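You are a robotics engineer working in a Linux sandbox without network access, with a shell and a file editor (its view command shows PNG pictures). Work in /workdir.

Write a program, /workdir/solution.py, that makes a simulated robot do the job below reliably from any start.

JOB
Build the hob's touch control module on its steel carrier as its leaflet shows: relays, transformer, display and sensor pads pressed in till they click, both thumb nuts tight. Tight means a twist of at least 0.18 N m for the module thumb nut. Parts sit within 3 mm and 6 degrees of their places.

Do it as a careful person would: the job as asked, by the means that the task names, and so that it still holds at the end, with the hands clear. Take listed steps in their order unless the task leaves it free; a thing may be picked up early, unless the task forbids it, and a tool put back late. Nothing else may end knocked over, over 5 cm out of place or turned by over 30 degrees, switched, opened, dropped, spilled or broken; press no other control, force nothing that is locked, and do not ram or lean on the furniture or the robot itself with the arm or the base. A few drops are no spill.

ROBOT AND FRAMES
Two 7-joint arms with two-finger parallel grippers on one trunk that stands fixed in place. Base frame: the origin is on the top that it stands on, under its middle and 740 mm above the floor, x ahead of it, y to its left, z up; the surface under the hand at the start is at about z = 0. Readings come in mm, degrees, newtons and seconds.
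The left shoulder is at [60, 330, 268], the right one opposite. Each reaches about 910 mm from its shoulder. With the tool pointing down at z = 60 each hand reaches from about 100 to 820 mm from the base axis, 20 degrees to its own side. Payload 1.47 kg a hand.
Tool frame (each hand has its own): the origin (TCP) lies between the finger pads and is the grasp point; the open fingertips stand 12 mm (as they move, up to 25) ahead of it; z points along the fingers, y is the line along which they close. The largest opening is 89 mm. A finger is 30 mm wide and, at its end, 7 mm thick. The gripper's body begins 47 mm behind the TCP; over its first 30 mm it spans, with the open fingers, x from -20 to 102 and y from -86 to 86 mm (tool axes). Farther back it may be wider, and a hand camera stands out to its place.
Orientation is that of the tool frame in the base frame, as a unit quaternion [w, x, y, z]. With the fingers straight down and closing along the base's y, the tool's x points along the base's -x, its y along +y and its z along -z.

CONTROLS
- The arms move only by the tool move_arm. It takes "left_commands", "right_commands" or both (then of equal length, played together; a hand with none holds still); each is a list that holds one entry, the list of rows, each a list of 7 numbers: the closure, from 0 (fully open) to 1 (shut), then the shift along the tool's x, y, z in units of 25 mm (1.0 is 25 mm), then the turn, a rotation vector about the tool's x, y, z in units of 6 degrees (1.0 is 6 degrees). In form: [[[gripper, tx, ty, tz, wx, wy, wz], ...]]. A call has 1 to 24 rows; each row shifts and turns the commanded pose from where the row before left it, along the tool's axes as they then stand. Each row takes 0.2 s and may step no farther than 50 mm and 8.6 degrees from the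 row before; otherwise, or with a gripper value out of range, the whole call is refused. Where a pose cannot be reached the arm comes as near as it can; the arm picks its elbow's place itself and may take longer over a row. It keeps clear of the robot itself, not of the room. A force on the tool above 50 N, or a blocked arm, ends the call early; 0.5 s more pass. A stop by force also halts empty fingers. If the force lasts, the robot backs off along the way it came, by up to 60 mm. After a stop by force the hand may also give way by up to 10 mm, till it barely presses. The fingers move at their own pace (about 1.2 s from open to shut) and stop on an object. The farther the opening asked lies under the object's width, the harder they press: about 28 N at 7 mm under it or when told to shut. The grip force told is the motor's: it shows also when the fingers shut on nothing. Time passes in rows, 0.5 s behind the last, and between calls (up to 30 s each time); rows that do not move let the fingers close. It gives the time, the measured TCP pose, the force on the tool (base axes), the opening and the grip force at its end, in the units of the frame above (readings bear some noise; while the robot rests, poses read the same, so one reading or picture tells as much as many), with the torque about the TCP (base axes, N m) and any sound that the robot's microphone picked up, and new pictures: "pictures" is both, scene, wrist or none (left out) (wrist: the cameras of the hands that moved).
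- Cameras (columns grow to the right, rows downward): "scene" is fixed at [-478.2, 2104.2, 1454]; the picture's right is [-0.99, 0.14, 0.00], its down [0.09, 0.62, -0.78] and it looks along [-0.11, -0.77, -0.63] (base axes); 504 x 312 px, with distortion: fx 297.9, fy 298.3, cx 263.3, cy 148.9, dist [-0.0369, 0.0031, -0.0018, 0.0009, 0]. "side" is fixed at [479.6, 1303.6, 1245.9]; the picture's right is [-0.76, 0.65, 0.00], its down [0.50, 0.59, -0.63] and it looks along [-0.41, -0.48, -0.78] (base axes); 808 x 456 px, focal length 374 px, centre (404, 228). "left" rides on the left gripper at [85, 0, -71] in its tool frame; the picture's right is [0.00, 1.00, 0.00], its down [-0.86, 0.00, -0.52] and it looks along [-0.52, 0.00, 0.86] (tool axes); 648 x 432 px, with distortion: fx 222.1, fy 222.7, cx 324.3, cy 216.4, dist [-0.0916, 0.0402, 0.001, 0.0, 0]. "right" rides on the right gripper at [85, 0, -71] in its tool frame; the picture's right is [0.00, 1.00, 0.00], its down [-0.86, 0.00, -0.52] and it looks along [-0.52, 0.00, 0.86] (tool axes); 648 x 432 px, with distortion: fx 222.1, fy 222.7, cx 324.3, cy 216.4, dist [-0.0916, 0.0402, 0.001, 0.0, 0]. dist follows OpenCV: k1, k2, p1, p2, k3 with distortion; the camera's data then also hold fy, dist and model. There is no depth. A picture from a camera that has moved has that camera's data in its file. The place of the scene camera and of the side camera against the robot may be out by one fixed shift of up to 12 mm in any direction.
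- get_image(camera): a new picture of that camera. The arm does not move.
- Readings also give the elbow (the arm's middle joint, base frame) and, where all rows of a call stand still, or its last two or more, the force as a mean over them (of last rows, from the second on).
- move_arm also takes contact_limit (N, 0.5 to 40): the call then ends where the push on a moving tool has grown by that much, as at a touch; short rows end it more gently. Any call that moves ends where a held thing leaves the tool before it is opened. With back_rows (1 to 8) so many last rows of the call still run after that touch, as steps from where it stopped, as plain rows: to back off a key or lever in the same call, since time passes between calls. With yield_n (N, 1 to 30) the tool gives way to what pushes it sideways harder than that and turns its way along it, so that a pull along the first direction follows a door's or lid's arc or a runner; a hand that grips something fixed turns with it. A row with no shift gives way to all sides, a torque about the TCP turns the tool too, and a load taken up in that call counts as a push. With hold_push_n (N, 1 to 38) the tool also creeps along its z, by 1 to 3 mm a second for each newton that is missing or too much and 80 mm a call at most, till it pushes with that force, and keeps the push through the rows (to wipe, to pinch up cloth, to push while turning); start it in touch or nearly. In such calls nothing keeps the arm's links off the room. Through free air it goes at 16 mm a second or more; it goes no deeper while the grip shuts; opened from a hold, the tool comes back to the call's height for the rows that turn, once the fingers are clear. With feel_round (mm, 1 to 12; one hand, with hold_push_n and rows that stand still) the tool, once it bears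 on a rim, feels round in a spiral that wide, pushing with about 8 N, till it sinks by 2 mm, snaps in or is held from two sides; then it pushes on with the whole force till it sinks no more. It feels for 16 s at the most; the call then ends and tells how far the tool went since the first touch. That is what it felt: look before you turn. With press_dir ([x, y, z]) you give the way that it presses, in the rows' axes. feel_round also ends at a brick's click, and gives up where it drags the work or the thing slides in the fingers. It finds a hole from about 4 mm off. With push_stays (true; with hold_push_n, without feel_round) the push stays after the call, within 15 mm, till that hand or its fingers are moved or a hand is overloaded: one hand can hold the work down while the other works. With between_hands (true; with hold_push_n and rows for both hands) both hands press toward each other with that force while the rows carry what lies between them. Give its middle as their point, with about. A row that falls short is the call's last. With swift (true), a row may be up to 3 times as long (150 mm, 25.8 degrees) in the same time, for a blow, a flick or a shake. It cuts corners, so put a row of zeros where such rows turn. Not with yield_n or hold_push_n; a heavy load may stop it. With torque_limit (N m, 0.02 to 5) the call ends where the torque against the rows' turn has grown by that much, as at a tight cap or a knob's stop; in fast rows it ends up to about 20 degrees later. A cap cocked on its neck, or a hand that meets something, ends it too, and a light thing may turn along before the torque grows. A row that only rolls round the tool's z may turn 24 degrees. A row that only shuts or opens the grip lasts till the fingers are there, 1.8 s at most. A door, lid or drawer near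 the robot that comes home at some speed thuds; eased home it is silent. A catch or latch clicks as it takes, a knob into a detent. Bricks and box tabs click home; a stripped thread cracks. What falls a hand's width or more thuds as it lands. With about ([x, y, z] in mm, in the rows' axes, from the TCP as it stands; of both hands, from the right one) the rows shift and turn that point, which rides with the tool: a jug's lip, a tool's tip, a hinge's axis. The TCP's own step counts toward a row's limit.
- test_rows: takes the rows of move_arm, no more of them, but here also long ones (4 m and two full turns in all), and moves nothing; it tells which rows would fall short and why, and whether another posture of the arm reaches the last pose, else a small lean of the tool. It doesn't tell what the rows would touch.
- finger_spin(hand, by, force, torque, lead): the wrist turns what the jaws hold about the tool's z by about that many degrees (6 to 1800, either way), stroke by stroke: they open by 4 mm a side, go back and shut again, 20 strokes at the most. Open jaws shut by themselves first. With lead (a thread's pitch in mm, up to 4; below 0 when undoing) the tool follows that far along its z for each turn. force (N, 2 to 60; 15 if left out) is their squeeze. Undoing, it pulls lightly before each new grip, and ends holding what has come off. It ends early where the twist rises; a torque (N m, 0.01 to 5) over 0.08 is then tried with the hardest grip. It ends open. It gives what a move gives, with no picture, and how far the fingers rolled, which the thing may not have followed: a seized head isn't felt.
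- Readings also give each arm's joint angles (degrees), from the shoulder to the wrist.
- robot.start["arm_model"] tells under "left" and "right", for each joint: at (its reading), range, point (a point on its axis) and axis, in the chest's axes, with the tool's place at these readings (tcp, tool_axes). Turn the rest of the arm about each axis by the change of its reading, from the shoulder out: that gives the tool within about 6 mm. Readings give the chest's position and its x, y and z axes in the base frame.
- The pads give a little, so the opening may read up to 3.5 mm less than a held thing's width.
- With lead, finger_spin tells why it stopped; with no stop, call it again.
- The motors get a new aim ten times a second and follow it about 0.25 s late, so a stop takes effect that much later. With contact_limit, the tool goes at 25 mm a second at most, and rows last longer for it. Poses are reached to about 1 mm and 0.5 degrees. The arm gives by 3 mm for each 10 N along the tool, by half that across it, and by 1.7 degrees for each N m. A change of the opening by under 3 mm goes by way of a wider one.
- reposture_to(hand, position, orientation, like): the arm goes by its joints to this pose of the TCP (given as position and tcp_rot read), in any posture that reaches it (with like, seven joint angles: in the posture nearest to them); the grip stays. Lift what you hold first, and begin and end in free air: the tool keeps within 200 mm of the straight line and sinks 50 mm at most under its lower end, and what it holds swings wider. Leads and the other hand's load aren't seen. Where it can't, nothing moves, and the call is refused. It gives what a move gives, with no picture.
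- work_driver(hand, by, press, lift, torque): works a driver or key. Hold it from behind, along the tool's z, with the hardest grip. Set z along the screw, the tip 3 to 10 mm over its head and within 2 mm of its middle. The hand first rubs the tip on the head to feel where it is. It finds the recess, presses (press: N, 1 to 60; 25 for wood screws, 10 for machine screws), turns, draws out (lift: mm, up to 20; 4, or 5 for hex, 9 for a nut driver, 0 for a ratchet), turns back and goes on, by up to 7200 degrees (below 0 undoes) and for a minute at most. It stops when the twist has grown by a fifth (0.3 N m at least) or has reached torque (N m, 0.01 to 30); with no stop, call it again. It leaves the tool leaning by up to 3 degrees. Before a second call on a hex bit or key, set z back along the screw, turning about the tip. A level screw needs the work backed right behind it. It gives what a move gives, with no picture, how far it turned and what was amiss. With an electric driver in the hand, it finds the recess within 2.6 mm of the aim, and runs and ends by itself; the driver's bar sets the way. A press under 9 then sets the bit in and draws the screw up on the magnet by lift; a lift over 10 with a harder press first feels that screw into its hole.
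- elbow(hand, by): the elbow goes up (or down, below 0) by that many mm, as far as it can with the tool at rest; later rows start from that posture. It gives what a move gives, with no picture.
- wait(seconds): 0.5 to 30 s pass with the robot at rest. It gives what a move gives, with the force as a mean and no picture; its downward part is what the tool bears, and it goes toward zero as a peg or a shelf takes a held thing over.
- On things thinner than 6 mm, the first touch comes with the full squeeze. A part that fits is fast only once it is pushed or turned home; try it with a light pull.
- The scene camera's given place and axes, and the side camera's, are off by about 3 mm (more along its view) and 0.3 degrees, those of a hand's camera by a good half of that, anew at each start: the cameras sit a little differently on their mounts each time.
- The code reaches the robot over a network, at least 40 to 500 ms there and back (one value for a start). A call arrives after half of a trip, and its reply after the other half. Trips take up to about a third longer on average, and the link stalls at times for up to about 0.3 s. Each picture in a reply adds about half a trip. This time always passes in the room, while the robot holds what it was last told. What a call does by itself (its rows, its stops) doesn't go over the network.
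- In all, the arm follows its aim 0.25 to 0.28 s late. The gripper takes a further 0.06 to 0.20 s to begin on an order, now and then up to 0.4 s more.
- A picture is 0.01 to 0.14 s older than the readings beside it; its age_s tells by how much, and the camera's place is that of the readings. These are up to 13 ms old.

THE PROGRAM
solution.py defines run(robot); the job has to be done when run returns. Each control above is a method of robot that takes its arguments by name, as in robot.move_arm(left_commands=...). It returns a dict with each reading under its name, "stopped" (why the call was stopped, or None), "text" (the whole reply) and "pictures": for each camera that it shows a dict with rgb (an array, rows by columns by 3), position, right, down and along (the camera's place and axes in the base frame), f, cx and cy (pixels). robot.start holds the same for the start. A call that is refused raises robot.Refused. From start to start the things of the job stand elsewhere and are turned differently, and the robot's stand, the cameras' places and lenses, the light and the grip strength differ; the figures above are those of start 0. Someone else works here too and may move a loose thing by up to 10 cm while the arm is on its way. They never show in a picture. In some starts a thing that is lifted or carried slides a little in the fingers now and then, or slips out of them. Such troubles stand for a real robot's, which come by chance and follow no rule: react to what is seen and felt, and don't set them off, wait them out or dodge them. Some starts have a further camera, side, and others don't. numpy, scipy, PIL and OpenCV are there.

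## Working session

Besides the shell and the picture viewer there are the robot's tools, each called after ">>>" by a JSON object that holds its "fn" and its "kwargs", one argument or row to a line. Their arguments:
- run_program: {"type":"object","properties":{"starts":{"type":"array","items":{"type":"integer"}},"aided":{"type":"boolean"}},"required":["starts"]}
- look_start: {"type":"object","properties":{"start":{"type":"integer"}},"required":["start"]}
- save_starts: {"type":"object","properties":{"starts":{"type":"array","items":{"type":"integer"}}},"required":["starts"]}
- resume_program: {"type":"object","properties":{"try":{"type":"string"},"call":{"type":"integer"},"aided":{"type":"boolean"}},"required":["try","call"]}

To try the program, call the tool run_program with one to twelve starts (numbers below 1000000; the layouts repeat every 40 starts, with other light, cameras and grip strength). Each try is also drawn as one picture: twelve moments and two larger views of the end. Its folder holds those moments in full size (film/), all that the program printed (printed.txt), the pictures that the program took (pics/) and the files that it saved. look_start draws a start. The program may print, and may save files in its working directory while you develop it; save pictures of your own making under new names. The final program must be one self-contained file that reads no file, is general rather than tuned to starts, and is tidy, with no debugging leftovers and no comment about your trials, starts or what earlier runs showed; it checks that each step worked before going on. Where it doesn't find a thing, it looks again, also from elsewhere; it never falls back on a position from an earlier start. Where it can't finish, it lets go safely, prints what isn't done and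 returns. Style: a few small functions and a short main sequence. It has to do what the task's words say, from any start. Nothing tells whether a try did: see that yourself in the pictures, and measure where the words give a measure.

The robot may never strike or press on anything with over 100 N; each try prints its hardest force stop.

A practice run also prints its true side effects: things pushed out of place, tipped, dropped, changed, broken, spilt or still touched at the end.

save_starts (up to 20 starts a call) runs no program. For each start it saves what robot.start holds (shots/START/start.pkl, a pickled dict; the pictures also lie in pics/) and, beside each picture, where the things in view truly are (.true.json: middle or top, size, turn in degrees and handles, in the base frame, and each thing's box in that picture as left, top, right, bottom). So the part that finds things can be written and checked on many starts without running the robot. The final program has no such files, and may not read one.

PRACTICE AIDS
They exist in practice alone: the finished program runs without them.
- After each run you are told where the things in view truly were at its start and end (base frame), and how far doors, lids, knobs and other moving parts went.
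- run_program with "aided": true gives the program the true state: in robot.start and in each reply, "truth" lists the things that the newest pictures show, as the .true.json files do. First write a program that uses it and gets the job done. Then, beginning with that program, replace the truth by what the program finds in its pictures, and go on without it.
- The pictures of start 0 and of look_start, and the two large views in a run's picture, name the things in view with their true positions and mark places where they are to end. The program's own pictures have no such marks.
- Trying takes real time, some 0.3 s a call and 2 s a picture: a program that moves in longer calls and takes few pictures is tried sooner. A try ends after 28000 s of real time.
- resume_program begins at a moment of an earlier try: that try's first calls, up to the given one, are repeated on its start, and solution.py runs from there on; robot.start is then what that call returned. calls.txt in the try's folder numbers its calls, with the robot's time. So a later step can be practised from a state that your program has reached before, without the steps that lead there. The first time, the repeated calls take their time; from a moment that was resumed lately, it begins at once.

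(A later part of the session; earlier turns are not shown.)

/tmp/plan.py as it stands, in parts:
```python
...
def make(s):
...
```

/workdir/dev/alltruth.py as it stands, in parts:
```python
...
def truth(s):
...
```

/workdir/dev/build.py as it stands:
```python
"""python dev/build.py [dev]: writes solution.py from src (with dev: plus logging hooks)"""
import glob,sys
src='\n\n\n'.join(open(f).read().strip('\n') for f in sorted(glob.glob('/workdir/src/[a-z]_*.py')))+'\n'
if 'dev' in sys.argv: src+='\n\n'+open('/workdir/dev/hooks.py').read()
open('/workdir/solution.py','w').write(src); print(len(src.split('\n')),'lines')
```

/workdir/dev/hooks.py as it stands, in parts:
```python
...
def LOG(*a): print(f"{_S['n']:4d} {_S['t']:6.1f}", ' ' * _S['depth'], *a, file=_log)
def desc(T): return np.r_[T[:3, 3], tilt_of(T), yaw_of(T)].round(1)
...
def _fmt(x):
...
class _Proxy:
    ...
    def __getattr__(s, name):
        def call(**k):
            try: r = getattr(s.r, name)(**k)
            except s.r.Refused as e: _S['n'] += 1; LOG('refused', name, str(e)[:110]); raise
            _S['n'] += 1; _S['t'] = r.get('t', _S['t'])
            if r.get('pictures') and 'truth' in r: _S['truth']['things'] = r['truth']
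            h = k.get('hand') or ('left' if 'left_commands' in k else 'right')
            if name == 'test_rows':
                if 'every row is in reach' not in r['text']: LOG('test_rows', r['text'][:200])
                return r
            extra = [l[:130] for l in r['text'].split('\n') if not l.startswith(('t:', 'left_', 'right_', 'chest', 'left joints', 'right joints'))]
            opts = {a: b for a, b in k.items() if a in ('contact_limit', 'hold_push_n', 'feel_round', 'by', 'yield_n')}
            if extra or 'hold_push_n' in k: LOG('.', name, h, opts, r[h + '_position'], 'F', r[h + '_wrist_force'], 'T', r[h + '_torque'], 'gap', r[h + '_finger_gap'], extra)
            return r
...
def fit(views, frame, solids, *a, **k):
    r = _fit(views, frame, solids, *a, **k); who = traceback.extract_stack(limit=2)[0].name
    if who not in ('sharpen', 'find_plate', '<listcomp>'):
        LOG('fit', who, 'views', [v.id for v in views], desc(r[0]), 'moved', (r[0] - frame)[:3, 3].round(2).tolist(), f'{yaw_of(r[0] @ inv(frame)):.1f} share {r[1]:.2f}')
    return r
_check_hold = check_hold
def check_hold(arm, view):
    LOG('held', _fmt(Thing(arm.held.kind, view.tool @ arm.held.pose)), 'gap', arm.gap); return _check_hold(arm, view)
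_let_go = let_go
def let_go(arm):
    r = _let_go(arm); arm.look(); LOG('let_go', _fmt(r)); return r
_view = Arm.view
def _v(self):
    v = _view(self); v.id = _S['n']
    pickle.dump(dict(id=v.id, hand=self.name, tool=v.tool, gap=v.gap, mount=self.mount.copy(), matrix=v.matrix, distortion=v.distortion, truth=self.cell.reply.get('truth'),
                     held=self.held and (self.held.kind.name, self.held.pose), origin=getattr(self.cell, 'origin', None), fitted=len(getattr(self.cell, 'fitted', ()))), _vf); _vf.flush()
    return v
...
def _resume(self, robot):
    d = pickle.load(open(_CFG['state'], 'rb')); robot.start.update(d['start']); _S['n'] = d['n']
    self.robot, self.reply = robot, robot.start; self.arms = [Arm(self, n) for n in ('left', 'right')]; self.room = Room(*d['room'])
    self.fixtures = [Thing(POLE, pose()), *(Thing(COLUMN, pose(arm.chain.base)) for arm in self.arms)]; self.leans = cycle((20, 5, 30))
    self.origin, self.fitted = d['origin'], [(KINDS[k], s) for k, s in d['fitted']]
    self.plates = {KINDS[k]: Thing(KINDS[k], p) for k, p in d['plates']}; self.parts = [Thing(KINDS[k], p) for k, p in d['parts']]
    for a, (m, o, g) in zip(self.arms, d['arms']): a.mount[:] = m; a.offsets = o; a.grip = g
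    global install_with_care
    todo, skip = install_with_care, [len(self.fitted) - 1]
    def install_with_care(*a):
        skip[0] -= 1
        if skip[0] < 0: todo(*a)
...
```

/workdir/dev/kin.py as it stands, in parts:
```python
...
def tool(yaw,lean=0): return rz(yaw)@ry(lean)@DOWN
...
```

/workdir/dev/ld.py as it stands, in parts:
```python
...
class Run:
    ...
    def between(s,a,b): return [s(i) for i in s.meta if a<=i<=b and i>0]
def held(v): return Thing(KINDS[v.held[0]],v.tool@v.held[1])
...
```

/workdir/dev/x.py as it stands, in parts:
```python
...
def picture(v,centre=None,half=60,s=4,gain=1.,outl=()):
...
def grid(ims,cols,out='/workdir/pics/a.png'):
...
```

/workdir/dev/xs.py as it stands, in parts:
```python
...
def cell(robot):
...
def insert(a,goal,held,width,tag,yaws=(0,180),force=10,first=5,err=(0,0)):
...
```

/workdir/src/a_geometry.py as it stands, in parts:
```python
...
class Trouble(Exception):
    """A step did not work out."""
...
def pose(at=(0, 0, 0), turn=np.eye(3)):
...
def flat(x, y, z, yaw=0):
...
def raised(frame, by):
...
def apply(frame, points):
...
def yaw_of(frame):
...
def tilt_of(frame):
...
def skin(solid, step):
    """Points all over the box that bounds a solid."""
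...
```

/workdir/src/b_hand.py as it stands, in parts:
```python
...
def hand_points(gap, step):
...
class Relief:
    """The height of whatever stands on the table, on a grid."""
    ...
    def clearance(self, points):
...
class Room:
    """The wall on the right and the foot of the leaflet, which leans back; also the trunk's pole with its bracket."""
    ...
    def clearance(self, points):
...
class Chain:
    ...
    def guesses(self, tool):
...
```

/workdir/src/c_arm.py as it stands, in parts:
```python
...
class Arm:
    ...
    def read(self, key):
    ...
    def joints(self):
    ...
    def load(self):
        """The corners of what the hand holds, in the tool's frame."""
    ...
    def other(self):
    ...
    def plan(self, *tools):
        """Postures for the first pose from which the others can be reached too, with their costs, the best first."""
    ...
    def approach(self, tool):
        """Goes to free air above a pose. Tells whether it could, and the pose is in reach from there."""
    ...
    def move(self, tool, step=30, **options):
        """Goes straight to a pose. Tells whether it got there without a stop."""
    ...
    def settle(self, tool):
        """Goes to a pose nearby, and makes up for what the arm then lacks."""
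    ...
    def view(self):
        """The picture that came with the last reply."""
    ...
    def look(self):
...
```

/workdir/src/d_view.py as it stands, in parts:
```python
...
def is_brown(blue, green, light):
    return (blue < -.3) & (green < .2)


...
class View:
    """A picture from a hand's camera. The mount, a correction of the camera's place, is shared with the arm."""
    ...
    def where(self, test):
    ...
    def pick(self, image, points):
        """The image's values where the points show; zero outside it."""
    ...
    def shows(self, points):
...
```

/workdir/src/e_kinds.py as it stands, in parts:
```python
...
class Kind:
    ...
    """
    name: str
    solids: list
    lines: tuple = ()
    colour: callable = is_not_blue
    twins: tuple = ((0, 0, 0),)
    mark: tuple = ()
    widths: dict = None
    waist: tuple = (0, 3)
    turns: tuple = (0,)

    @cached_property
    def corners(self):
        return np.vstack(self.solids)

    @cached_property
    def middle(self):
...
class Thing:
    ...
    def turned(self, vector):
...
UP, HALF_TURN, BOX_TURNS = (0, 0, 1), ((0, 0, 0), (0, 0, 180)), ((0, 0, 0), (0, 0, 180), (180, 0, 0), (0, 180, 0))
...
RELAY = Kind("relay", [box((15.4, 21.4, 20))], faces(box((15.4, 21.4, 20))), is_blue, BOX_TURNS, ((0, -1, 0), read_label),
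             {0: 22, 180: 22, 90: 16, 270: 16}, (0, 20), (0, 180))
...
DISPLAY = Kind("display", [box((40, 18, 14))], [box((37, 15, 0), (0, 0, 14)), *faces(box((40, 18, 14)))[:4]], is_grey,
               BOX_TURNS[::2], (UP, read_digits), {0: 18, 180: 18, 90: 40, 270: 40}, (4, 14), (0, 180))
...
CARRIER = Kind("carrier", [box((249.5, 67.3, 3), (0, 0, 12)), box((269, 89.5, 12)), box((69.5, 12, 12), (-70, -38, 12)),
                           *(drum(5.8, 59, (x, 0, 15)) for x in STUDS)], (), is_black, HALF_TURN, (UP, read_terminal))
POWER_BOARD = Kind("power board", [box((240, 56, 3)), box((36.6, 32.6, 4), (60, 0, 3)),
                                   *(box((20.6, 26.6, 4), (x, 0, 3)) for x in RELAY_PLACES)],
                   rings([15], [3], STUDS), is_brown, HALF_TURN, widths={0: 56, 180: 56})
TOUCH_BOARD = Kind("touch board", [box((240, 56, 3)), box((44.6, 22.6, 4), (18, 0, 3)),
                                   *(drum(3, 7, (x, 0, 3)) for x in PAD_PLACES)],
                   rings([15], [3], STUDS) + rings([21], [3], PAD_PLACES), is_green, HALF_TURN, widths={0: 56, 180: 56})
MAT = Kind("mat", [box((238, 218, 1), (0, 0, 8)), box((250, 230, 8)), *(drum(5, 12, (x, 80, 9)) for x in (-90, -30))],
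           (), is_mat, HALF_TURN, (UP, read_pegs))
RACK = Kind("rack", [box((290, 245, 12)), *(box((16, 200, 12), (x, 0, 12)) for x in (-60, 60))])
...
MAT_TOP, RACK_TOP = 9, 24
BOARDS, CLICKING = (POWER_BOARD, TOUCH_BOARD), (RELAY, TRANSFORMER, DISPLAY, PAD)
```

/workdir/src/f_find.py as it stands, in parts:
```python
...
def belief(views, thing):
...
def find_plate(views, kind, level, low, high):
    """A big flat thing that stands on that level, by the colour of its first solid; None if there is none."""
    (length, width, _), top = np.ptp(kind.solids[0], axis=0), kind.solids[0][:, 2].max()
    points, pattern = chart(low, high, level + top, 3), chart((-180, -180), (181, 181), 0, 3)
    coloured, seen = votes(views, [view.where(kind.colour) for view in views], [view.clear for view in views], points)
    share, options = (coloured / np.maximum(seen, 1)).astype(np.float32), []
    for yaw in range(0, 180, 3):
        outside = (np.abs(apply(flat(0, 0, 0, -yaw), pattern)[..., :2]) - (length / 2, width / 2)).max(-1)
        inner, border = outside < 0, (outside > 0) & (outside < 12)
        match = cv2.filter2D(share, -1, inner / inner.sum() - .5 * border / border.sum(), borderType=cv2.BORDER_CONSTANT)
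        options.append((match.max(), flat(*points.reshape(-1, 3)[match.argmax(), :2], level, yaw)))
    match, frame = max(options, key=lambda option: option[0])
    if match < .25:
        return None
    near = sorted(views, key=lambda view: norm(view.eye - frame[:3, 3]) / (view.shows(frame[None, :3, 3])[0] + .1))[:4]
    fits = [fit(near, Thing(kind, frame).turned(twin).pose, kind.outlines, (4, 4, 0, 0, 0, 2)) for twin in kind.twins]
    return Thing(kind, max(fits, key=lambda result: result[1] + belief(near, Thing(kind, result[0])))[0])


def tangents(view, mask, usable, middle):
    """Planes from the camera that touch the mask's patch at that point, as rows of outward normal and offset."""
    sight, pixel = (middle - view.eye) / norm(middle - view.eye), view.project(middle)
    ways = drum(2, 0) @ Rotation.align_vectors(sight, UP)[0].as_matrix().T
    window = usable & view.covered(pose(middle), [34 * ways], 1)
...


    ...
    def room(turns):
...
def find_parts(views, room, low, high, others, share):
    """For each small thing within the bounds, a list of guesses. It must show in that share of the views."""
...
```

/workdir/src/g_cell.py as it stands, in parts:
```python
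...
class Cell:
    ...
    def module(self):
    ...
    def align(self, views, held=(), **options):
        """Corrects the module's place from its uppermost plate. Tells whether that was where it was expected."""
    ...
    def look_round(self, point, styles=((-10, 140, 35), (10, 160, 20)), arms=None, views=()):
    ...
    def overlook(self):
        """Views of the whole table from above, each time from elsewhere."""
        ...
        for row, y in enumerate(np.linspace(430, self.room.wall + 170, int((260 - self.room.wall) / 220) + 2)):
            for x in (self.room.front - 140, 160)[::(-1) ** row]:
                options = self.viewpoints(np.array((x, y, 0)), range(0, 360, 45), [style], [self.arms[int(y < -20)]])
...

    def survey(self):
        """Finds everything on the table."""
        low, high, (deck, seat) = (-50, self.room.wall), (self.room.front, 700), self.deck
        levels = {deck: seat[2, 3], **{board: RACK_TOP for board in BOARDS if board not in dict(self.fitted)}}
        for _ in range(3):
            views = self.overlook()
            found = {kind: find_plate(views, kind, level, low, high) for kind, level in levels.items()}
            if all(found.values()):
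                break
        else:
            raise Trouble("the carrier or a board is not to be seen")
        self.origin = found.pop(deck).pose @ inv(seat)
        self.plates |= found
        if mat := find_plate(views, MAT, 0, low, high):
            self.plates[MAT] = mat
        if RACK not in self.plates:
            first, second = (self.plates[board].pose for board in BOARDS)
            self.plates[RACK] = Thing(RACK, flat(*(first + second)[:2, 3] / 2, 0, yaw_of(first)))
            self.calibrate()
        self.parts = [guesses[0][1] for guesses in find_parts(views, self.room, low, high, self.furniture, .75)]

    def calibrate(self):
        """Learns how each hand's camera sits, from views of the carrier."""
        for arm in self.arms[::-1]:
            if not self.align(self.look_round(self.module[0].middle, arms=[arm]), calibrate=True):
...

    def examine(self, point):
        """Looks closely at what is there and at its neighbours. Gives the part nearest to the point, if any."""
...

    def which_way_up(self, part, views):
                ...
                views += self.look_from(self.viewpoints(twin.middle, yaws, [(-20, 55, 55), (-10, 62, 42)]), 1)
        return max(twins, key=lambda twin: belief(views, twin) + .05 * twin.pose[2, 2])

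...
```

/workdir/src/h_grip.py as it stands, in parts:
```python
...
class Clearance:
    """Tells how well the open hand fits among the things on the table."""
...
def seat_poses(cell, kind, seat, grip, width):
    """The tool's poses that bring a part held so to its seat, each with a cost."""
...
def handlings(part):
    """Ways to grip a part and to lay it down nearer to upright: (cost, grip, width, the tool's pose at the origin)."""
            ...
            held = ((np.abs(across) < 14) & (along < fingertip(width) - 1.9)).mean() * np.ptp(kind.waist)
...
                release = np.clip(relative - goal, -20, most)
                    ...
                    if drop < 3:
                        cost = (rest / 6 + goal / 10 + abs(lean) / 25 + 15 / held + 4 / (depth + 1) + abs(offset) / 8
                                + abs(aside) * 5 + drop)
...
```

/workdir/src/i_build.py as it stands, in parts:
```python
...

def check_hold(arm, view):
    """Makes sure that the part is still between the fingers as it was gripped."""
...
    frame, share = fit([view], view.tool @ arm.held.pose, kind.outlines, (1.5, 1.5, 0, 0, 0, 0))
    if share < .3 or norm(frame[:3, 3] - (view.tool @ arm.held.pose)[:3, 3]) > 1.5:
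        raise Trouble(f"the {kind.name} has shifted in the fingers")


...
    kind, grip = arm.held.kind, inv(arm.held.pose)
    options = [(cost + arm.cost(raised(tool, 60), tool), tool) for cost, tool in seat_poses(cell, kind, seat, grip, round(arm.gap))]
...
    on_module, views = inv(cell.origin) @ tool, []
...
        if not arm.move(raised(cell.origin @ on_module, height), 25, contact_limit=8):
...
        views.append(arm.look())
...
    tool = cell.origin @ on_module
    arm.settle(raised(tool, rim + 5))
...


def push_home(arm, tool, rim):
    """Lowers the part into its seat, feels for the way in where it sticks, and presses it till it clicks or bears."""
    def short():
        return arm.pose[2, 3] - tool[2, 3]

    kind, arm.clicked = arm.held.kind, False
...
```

View /workdir/pics/a.png

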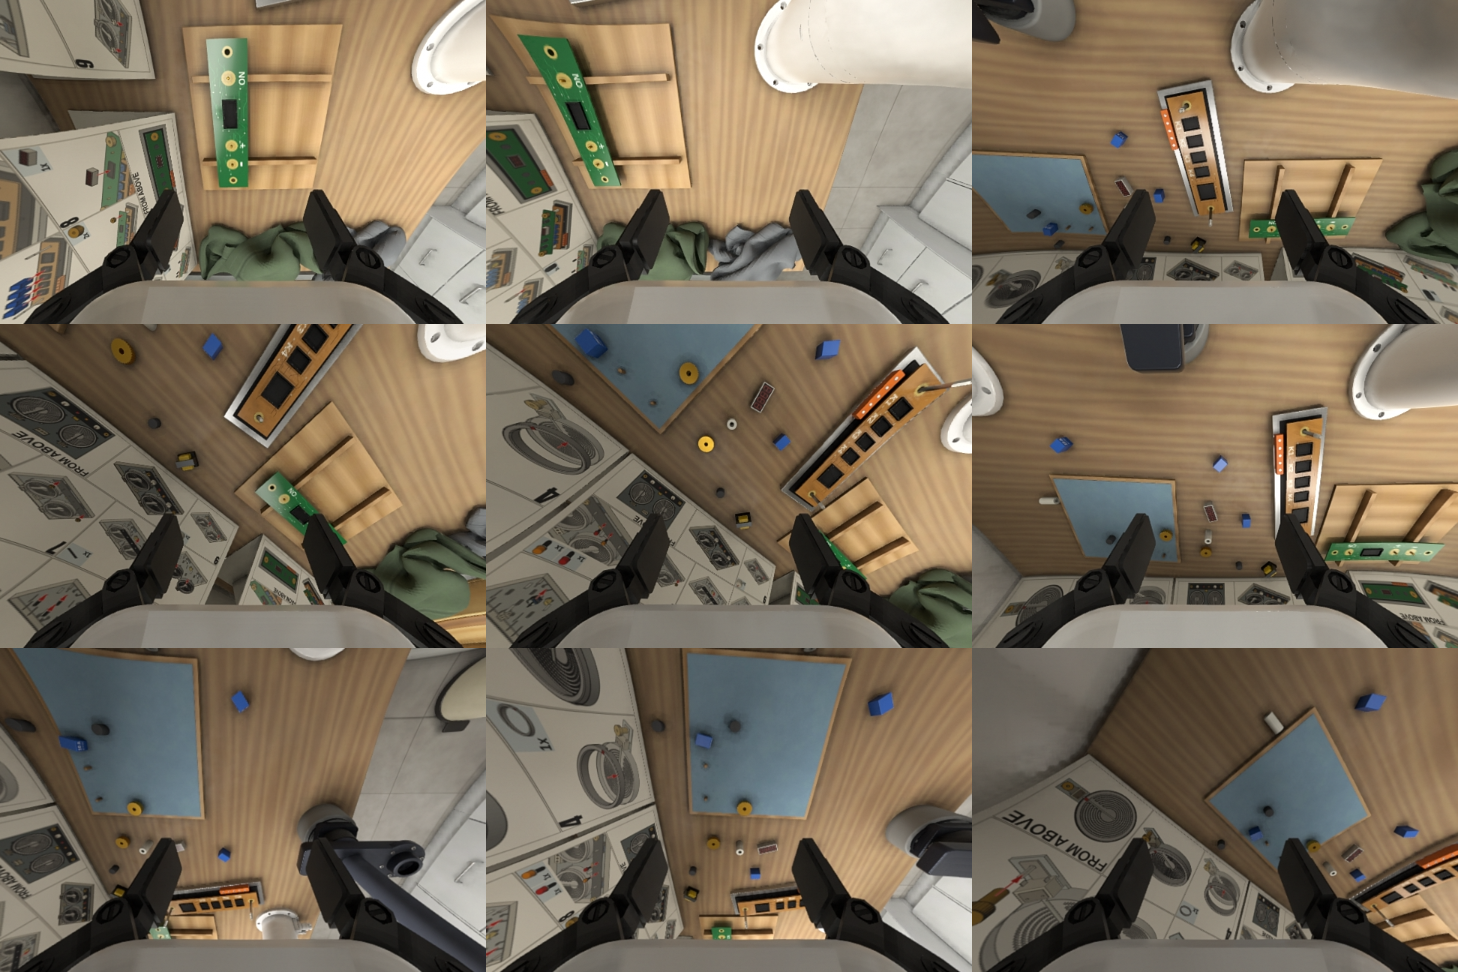

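```bash
cd /workdir; cat > /tmp/a.py <<'E'
import sys; sys.path.insert(0,'/workdir/dev')
from ld import *
r=Run('029_start1')
vs=r.between(170,210); C=flat(244,216.7,0,9.8)
for v in vs[2:6]:
    t=lambda p:np.median(v.pick(v.tones,apply(C,[p]))[0],0)
    print(v.id,'term',t([(x,-40,24) for x in range(-100,-39,3)]),'board',t([(x,-22,27) for x in range(-100,100,3)]),t([(x,22,27) for x in range(-100,100,3)]))
grid([np.hstack([picture(v,s=1),np.repeat(v.where(is_brown)[...,None],3,2).astype(np.uint8)*255])[::2,::2] for v in vs[2:6]],2,'/workdir/pics/b.png')
ims=[]
for i in (244,250,252,360,366,368,460,466,468):
    v=r(i); ref=r.meta[{244:250,360:366,460:466}.get(i,i)]['held'][1]; T=v.tool@ref; k=RELAY; out=[]
    for sl in ((1.5,1.5,0,0,0,0),(0,.5,3,0,0,0),(2,.5,3,0,0,0),(2,.5,3,0,4,1)):
        F,q=fit([v],T@pose(k.middle),[s-k.middle for s in k.outlines],sl,(6,4,2.5,1.5,1.5),axes=v.tool[:3,:3]); F=F@pose(-k.middle)
        d=apply(inv(v.tool)@F,k.middle)-apply(ref,k.middle); out.append(f"{d.round(1)} {tilt_of(F):.0f} {q:.2f}")
    print(i,*out,sep=' | '); ims.append(picture(v,apply(T,k.middle),40,4,1.5,[(F,k.outlines,(0,255,0))]))
grid(ims,3)
E
python /tmp/a.py
```

```text
181 term [-0.44 -0.07  0.16] board [-0.12  0.01  0.14] [-0.15  0.01  0.19]
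184 term [0. 0. 0.] board [-0.03  0.    0.  ] [-0.5   0.08 -0.03]
187 term [-0.8 -0.   0.1] board [-0.32  0.05  0.11] [-0.39  0.07  0.12]
190 term [-0.31 -0.06  0.32] board [ 0.22 -0.02  0.42] [ 0.04 -0.01  0.36]
244 | [0. 0. 0.] 0 0.61 | [0. 0. 0.] 0 0.61 | [-2.   0.   1.8] 0 0.76 | [-1.5  0.   1.3] 2 0.99
250 | [-0.7 -0.   0. ] 0 0.64 | [ 0.   0.  -0.8] 0 0.59 | [-1.2 -0.   0.5] 0 0.67 | [-1.7 -0.   1.2] 2 0.83
252 | [-0.7 -0.   0. ] 0 0.54 | [ 0.  -0.  -0.9] 0 0.54 | [-1.5  0.   1.1] 0 0.66 | [-1.9 -0.   1.5] 2 0.87
360 | [-0. -0. -0.] 0 0.60 | [-0. -0.  0.] 0 0.60 | [-2.9 -0.   2.6] 0 0.76 | [-2.4 -0.   2. ] 2 0.99
366 | [ 1.4 -0.   0. ] 0 0.53 | [ 0.  -0.   1.6] 0 0.84 | [ 7.3  0.  -8.8] 0 0.63 | [  9.2   0.2 -10.6] 6 0.69
368 | [ 1.5 -0.  -0. ] 0 0.71 | [-0.  -0.   1.6] 0 0.85 | [ 0.4 -0.   1.2] 0 0.83 | [ 0.5 -0.   1.2] 0 0.84
460 | [-0. -0.  0.] 0 0.56 | [0. 0. 0.] 0 0.56 | [-1.8 -0.   2.2] 0 0.84 | [-2.  -0.   2.4] 1 0.89
466 | [0.2 0.  0. ] 0 0.82 | [ 0.  -0.   0.2] 0 0.81 | [ 0.5 -0.  -0.3] 0 0.83 | [ 0.2 -0.  -0.1] 2 0.90
468 | [ 0.6 -0.1 -0. ] 0 0.84 | [ 0.  -0.   0.6] 0 0.85 | [ 6.7 -0.  -8.1] 0 0.63 | [ 7.2 -0.  -8.6] 2 0.86
```

View /workdir/pics/a.png

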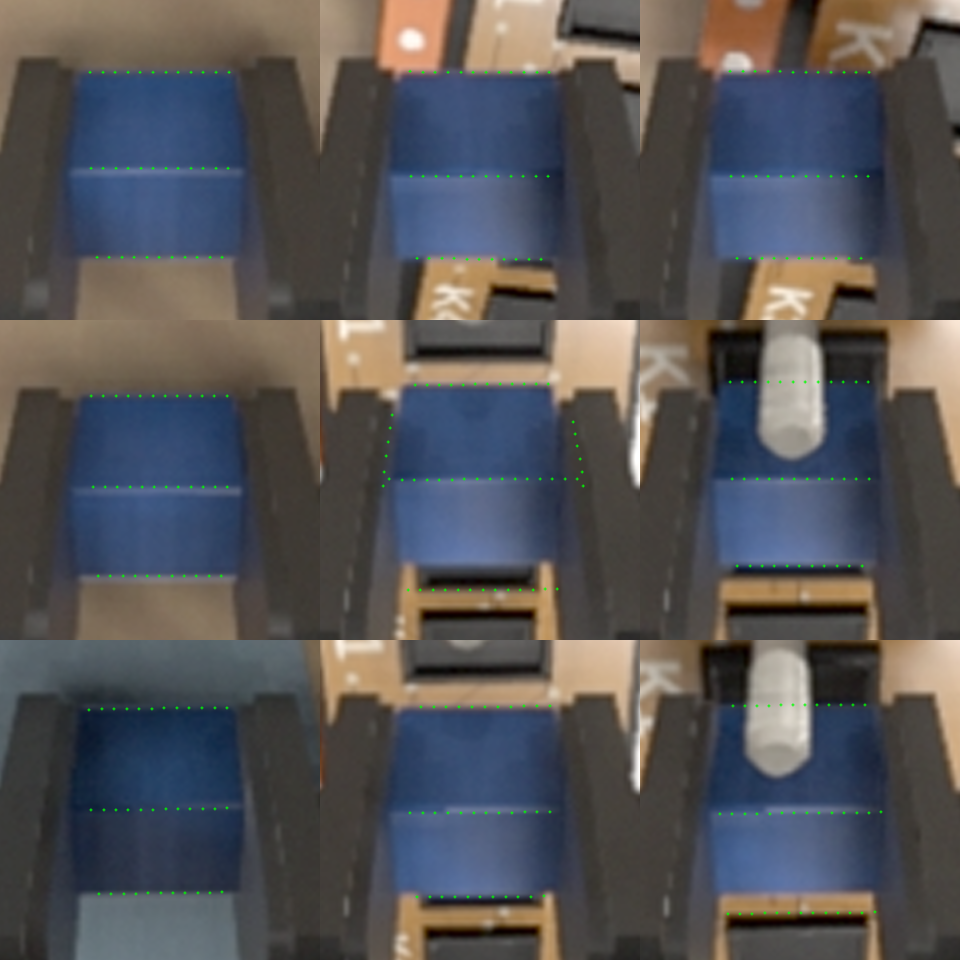

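```bash
cd /workdir; cat > dev/ed.py <<'E'
def sub(f,a,b,n=1):
    f='/workdir/'+f; s=open(f).read(); assert a in s,(f,a); open(f,'w').write(s.replace(a,b,n))
def between(f,a,b,new):
    f='/workdir/'+f; s=open(f).read(); i=s.index(a); j=s.index(b,i) if b else len(s); open(f,'w').write(s[:i]+new+s[j:])
E
cd dev; python - <<'E'
from ed import *
sub('src/d_view.py','return (blue < -.3) & (green < .2)','return (blue < -.25) & (0.02 < green) & (green < .2)')
between('src/f_find.py','    match, frame = max(options','def tangents','''    fits = []
    for match, frame in sorted(options, key=lambda option: -option[0])[:5]:
        near = sorted(views, key=lambda view: norm(view.eye - frame[:3, 3]) / (view.shows(frame[None, :3, 3])[0] + .1))[:4]
        for twin in kind.twins * int(match > .15):
            place, share = fit(near, Thing(kind, frame).turned(twin).pose, kind.outlines, (4, 4, 0, 0, 0, 2), (6, 4, 2.5, 1.5))
            fits += [(share + belief(near, Thing(kind, place)) / 4, Thing(kind, place))] * int(share > .4)
    return max(fits, key=lambda result: result[0], default=(0, None))[1]


''')
f='src/g_cell.py'
sub(f,'cycle((20, 5, 30))','cycle((20, 30, 12))')
sub(f,'for x in (self.room.front - 140, 160)[::(-1) ** row]:','for x in (self.room.front - 140, 160 if abs(y) < 190 else 230)[::(-1) ** row]:')
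sub(f,'''        low, high, (deck, seat) = (-50, self.room.wall), (self.room.front, 700), self.deck
''','''        low, (deck, seat) = (-50, self.room.wall), self.deck
''')
sub(f,'find_plate(views, kind, level, low, high)','find_plate(views, kind, level, low, (self.room.front, 700))')
sub(f,'''        if mat := find_plate(views, MAT, 0, low, high):''','''        high = (self.room.front, 480)
        if mat := find_plate(views, MAT, 0, low, high):''')
sub(f,'belief(views, twin) + .05 * twin.pose[2, 2]','belief(views, twin) + .08 * twin.pose[2, 2]')
f='src/e_kinds.py'
sub(f,'is_brown, HALF_TURN, widths={0: 56, 180: 56})','is_brown, HALF_TURN, (), {0: 56, 180: 56}, (-9, 3))')
sub(f,'is_green, HALF_TURN, widths={0: 56, 180: 56})','is_green, HALF_TURN, (), {0: 56, 180: 56}, (-9, 3))')
sub(f,'waist: tuple = (0, 3)','waist: tuple = ()')
f='src/i_build.py'
between(f,'def check_hold','def push_home','''def check_hold(arm, view):
    """Follows the part where it has slid along the fingers, and makes sure that it is still held."""
    kind, slack = arm.held.kind, (2, 0, 2, 0, 2, 0) if arm.held.kind in BOARDS else (0, 0, 3, 0, 0, 0)
    fits = [fit([view], raised(view.tool @ arm.held.pose, -slide), kind.outlines, slack, axes=view.tool[:3, :3])
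            for slide in (0, 3, 6)]
    frame, share = max(fits, key=lambda result: result[1])
    arm.held.pose = inv(view.tool) @ frame
    if share < .3 or arm.gap < 5:
        raise Trouble(f"the {kind.name} is no longer held as it was")


def line_up(cell, arm, seat):
    """Brings the held part to just above whatever takes it in. Gives the tool's pose at the seat and the height of that rim."""
    kind = arm.held.kind
    options = [(cost + arm.cost(raised(tool, 60), tool), tool)
               for cost, tool in seat_poses(cell, kind, seat, inv(arm.held.pose), round(arm.gap))]
    tool = next((tool for cost, tool in sorted(options, key=lambda option: option[0]) if arm.approach(tool)), None)
    if tool is None:
        raise Trouble(f"the seat of the {kind.name} is out of reach")
    rim = -Relief(cell.module, 2).clearance(apply(cell.origin @ seat, skin(kind.corners * (1, 1, 0), 3)))
    seat, views = inv(cell.origin) @ tool @ arm.held.pose, []
    for height in (rim + 30, rim + 7):
        if not arm.move(raised(tool, height), 25, contact_limit=8):
            raise Trouble(f"something stands in the way of the {kind.name}")
        views.append(arm.look())
        check_hold(arm, views[-1])
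        if kind not in BOARDS and not cell.align(views, [Thing(kind, view.tool @ arm.held.pose) for view in views]):
            raise Trouble("the module is not where it was")
        tool = cell.origin @ seat @ inv(arm.held.pose)
    arm.settle(raised(tool, rim + 4))
    return tool, rim


''')
f='dev/hooks.py'
sub(f,"except s.r.Refused as e: _S['n'] += 1; LOG('refused', name, str(e)[:110]); raise","""except s.r.Refused as e:
                a = next((a for a in _S['cell'].arms if a.name == k.get('hand')), None)
                LOG('refused', name, str(e)[:60], *((a.name, 'from', a.joints.round(), 'to', np.round(k['like']), np.round(k['position']), np.ravel(a.clearance(np.array([k['like']]), a.other.joints)).round()) if 'like' in k else ())); raise""")
sub(f,"    v = _view(self); v.id = _S['n']","    v = _view(self); v.id = _S['n']; _S['cell'] = self.cell")
sub(f,"    LOG('held', _fmt(Thing(arm.held.kind, view.tool @ arm.held.pose)), 'gap', arm.gap); return _check_hold(arm, view)","    LOG('held', _fmt(Thing(arm.held.kind, view.tool @ arm.held.pose)), 'gap', arm.gap); p = arm.held.pose\n    try: _check_hold(arm, view)\n    finally: LOG('slid', (arm.held.pose - p)[:3, 3].round(1), 'shares', _S['shares'][-3:])")
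sub(f,"    if who not in ('sharpen', 'find_plate', '<listcomp>'):","    _S['shares'] = _S.get('shares', [])[-5:] + [round(float(r[1]), 2)]\n    if who not in ('sharpen', 'find_plate', '<listcomp>', 'check_hold'):")
sub(f,"self.leans = cycle((20, 5, 30))","self.leans = cycle((20, 30, 12)); _S['cell'] = self")
sub(f,"    r = _let_go(arm); arm.look(); LOG('let_go', _fmt(r)); return r","    r = _let_go(arm); arm.look(); LOG('let_go', _fmt(r)); return r")
E
cd ..; cat > /tmp/a.py <<'E'
import sys; sys.path.insert(0,'/workdir/dev')
from ld import *
r=Run('029_start1')
for a,b in ((1,54),(170,210),(262,326),(378,432)):
    vs=r.between(a,b)
    for k,l in ((POWER_BOARD,24),(TOUCH_BOARD,24),(MAT,0))+((CARRIER,0),)*(a==1):
        t0=time.time(); p=find_plate(vs,k,l,(-50,-483),(528,700)); print(k.name,p and desc(p.pose),round(time.time()-t0,1))
from collect import unpack
def unpack(d):
    v=View.__new__(View); v.__dict__.update(d); v.image=v.image.astype(np.float32); return v
for f in sorted(glob.glob('runs/028_start*/data.pk')):
    d=pickle.load(open(f,'rb')); vs=[unpack(v) for v in d['survey']]; room=Room(*d['room'])
    for kind,level in ((CARRIER,0),(MAT,0),(POWER_BOARD,24),(TOUCH_BOARD,24)):
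        p=find_plate(vs,kind,level,(-50,room.wall),(room.front,700)); print(kind.name,p and desc(p.pose),[(t['centre'],t['yaw']) for t in d['things'] if kind.name in t['name']])
E
python /tmp/a.py; cat > /tmp/b.py <<'E'
import sys; sys.argv=sys.argv[:1]; exec(open('/tmp/plan.py').read())
c=make(36); p=next(p for p in c.parts if p.kind is DISPLAY); print([t for t in truth(36) if 'display' in t['name']],c.room)
H=sorted(handlings(p),key=lambda h:h[0]); print(len(H)); cl=Clearance(c,p)
for cost,g,w,rel in H[:400:20]:
    T=p.pose@g; hand=apply(T,hand_points(w+11,4)); print(round(cost,1),w,desc(T),cl.tight.clearance(hand),cl.room.clearance(hand).min())
E
python /tmp/b.py
```

```text
power board [297.85 440.12  24.     0.     0.   -88.95] 2.9
touch board [408.02 442.22  24.     0.     0.   -88.98] 2.1
mat [ 343.94 -149.14    0.      0.      0.    -93.14] 1.5
carrier [244.85 216.33   0.     0.     0.     9.98] 1.9
power board [243.72 216.73  24.     0.     0.     9.7 ] 2.5
touch board [408.12 442.28  24.     0.     0.   -88.98] 1.9
mat [ 344.02 -149.25    0.      0.      0.    -93.04] 1.6
power board [243.97 216.64  24.     0.     0.     9.8 ] 2.2
touch board [408.08 442.21  24.     0.     0.   -89.  ] 1.6
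mat [ 343.65 -149.32    0.      0.      0.    -92.99] 1.7
power board [244.03 216.64  24.     0.     0.     9.8 ] 2.2
touch board [408.19 442.22  24.     0.     0.   -88.99] 2.1
mat [ 343.76 -149.38    0.      0.      0.    -93.16] 1.9
carrier [251.48 107.73   0.     0.     0.     2.84] [([251.0, 108.0, 37.0], 3.0)]
mat [ 334.05 -160.33    0.      0.      0.    -91.18] [([334.0, -160.0, 11.0], -90.0)]
power board [294.06 454.62  24.     0.     0.   -84.23] [([294.0, 455.0, 28.0], -84.0)]
touch board [403.6  465.64  24.     0.     0.   -84.39] [([404.0, 465.0, 29.0], -84.0)]
carrier [ 224.32   93.64    0.      0.      0.   -165.06] [([225.0, 93.0, 37.0], -165.0)]
mat None [([334.0, -260.0, 11.0], -90.0)]
power board None [([283.0, 372.0, 28.0], -101.0)]
touch board None [([391.0, 351.0, 29.0], -101.0)]
carrier [281.05 125.92   0.     0.     0.     3.62] [([282.0, 125.0, 37.0], 4.0)]
mat [ 333.15 -161.62    0.      0.      0.    -89.93] []
power board [319.77 472.04  24.     0.     0.   -83.72] [([321.0, 473.0, 28.0], -84.0)]
touch board [430.   484.76  24.     0.     0.   -83.72] [([430.0, 485.0, 29.0], -84.0)]
[{'name': 'digit display', 'centre': [471.0, -248.0, 9.0], 'size': [40.0, 18.0, 14.0], 'yaw': 101.0, 'tilt': 90, 'foot_top_z': [0.0, 18.0], 'box': [119, 191, 147, 204]}] Room(wall=np.float64(-483.0), front=np.float64(528.0))
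60
4.3 40 [ 488.22 -244.65   22.47  180.     20.     11.  ] -3.918825937380028 -54.20159477797727
6.2 40 [ 488.89 -244.52   24.35  180.     20.     11.  ] -2.03944069580821 -53.94615237738363
7.5 40 [ 482.78 -245.71   28.97  180.      0.     11.  ] 6.5333135647430325 -14.453754564267056
```

```bash
cd /workdir/dev; python - <<'E'
from ed import *
f='src/h_grip.py'
sub(f,'for most, goal in product((60, 68, 76), (0, 90) if up < -.35 else (0,)):','for most, goal in product((60, 68, 76), (-90, 0, 90, 180, 270)):')
sub(f,'cost = (rest / 6 + goal / 10 + abs(lean) / 25','cost = (rest / 6 + 9 - 9 * np.cos(np.radians(goal)) + abs(lean) / 25')
sub('src/f_find.py','kind.twins * int(match > .15)','kind.twins * int(match > .2)')
sub('src/f_find.py','* int(share > .4)','* int(share > .15)')
between('src/g_cell.py','    def survey(self):','    def examine','''    def survey(self):
        """Finds everything on the table."""
        low, high, (deck, seat) = (-50, self.room.wall), (self.room.front, 700), self.deck
        views = self.overlook()

        def plate(kind, level):
            if found := find_plate(views, kind, level, low, high):
                return found
            raise Trouble(f"the {kind.name} is not to be seen")

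        self.origin = plate(deck, seat[2, 3]).pose @ inv(seat)
        for arm in self.arms[::-1]:
            if not arm.mount.any() and not self.align(self.look_round(self.module[0].middle, arms=[arm]), calibrate=True):
                arm.mount[:] = 0
                raise Trouble("the carrier is not where it was seen")
        self.plates |= {board: plate(board, RACK_TOP) for board in BOARDS if board not in dict(self.fitted)}
        if mat := find_plate(views, MAT, 0, low, high):
            self.plates[MAT] = mat
        if RACK not in self.plates:
            first, second = (self.plates[board].pose for board in BOARDS)
            self.plates[RACK] = Thing(RACK, flat(*(first + second)[:2, 3] / 2, 0, yaw_of(first)))
        self.parts = [guesses[0][1] for guesses in find_parts(views, self.room, low, (high[0], 480), self.furniture, .75)]

''')
E
cd ..; time python /tmp/plan.py 36 27 2>&1 | tail; echo '{}' > dev/cfg.json; python dev/build.py dev
```

```text
36 relay [80. 88. 10.] tilt 0 right lean 12 off/depth -0.0 6.0 -> lean 12 [270. -73.  10.] tilt 0 1.7s
36 relay [444. -12.   8.] tilt 90 right lean 6 off/depth -5.0 4.0 -> lean 68 [ 310. -193.   12.] tilt 16 2.2s
36 relay [ 204. -110.    8.] tilt 90 left lean 6 off/depth -5.0 4.0 -> lean 68 [ 210. -173.   12.] tilt 16 1.8s
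36 thumb nut [  69. -253.    7.] tilt 0 left lean 6 off/depth -10.0 6.0 -> lean 6 [390. -53.   7.] tilt 0 4.5s
36 display [ 471. -248.    9.] tilt 90 left lean 6 off/depth 0.0 6.0 -> lean 6 [210. -33.   9.] tilt 90 1.6s
36 sensor pad [ 307. -301.    8.] tilt 90 left lean 6 off/depth -10.0 4.0 -> lean 68 [170. -13.   9.] tilt 16 2.4s
27 relay [ 190. -110.    8.] tilt 90 left lean 6 off/depth -5.0 4.0 -> lean 68 [190. -73.  12.] tilt 16 1.8s
27 sensor pad [ 210. -163.    8.] tilt 88 left lean 6 off/depth -10.0 4.0 -> lean 68 [230. 187.   9.] tilt 14 2.6s
27 sensor pad [298. -12.   8.] tilt 180 left lean 6 off/depth -10.0 4.0 -> lean 68 [ 170. -133.   10.] tilt 106 3.5s
1548 lines
real	0m52.320s
user	0m51.468s
sys	0m0.530s
```

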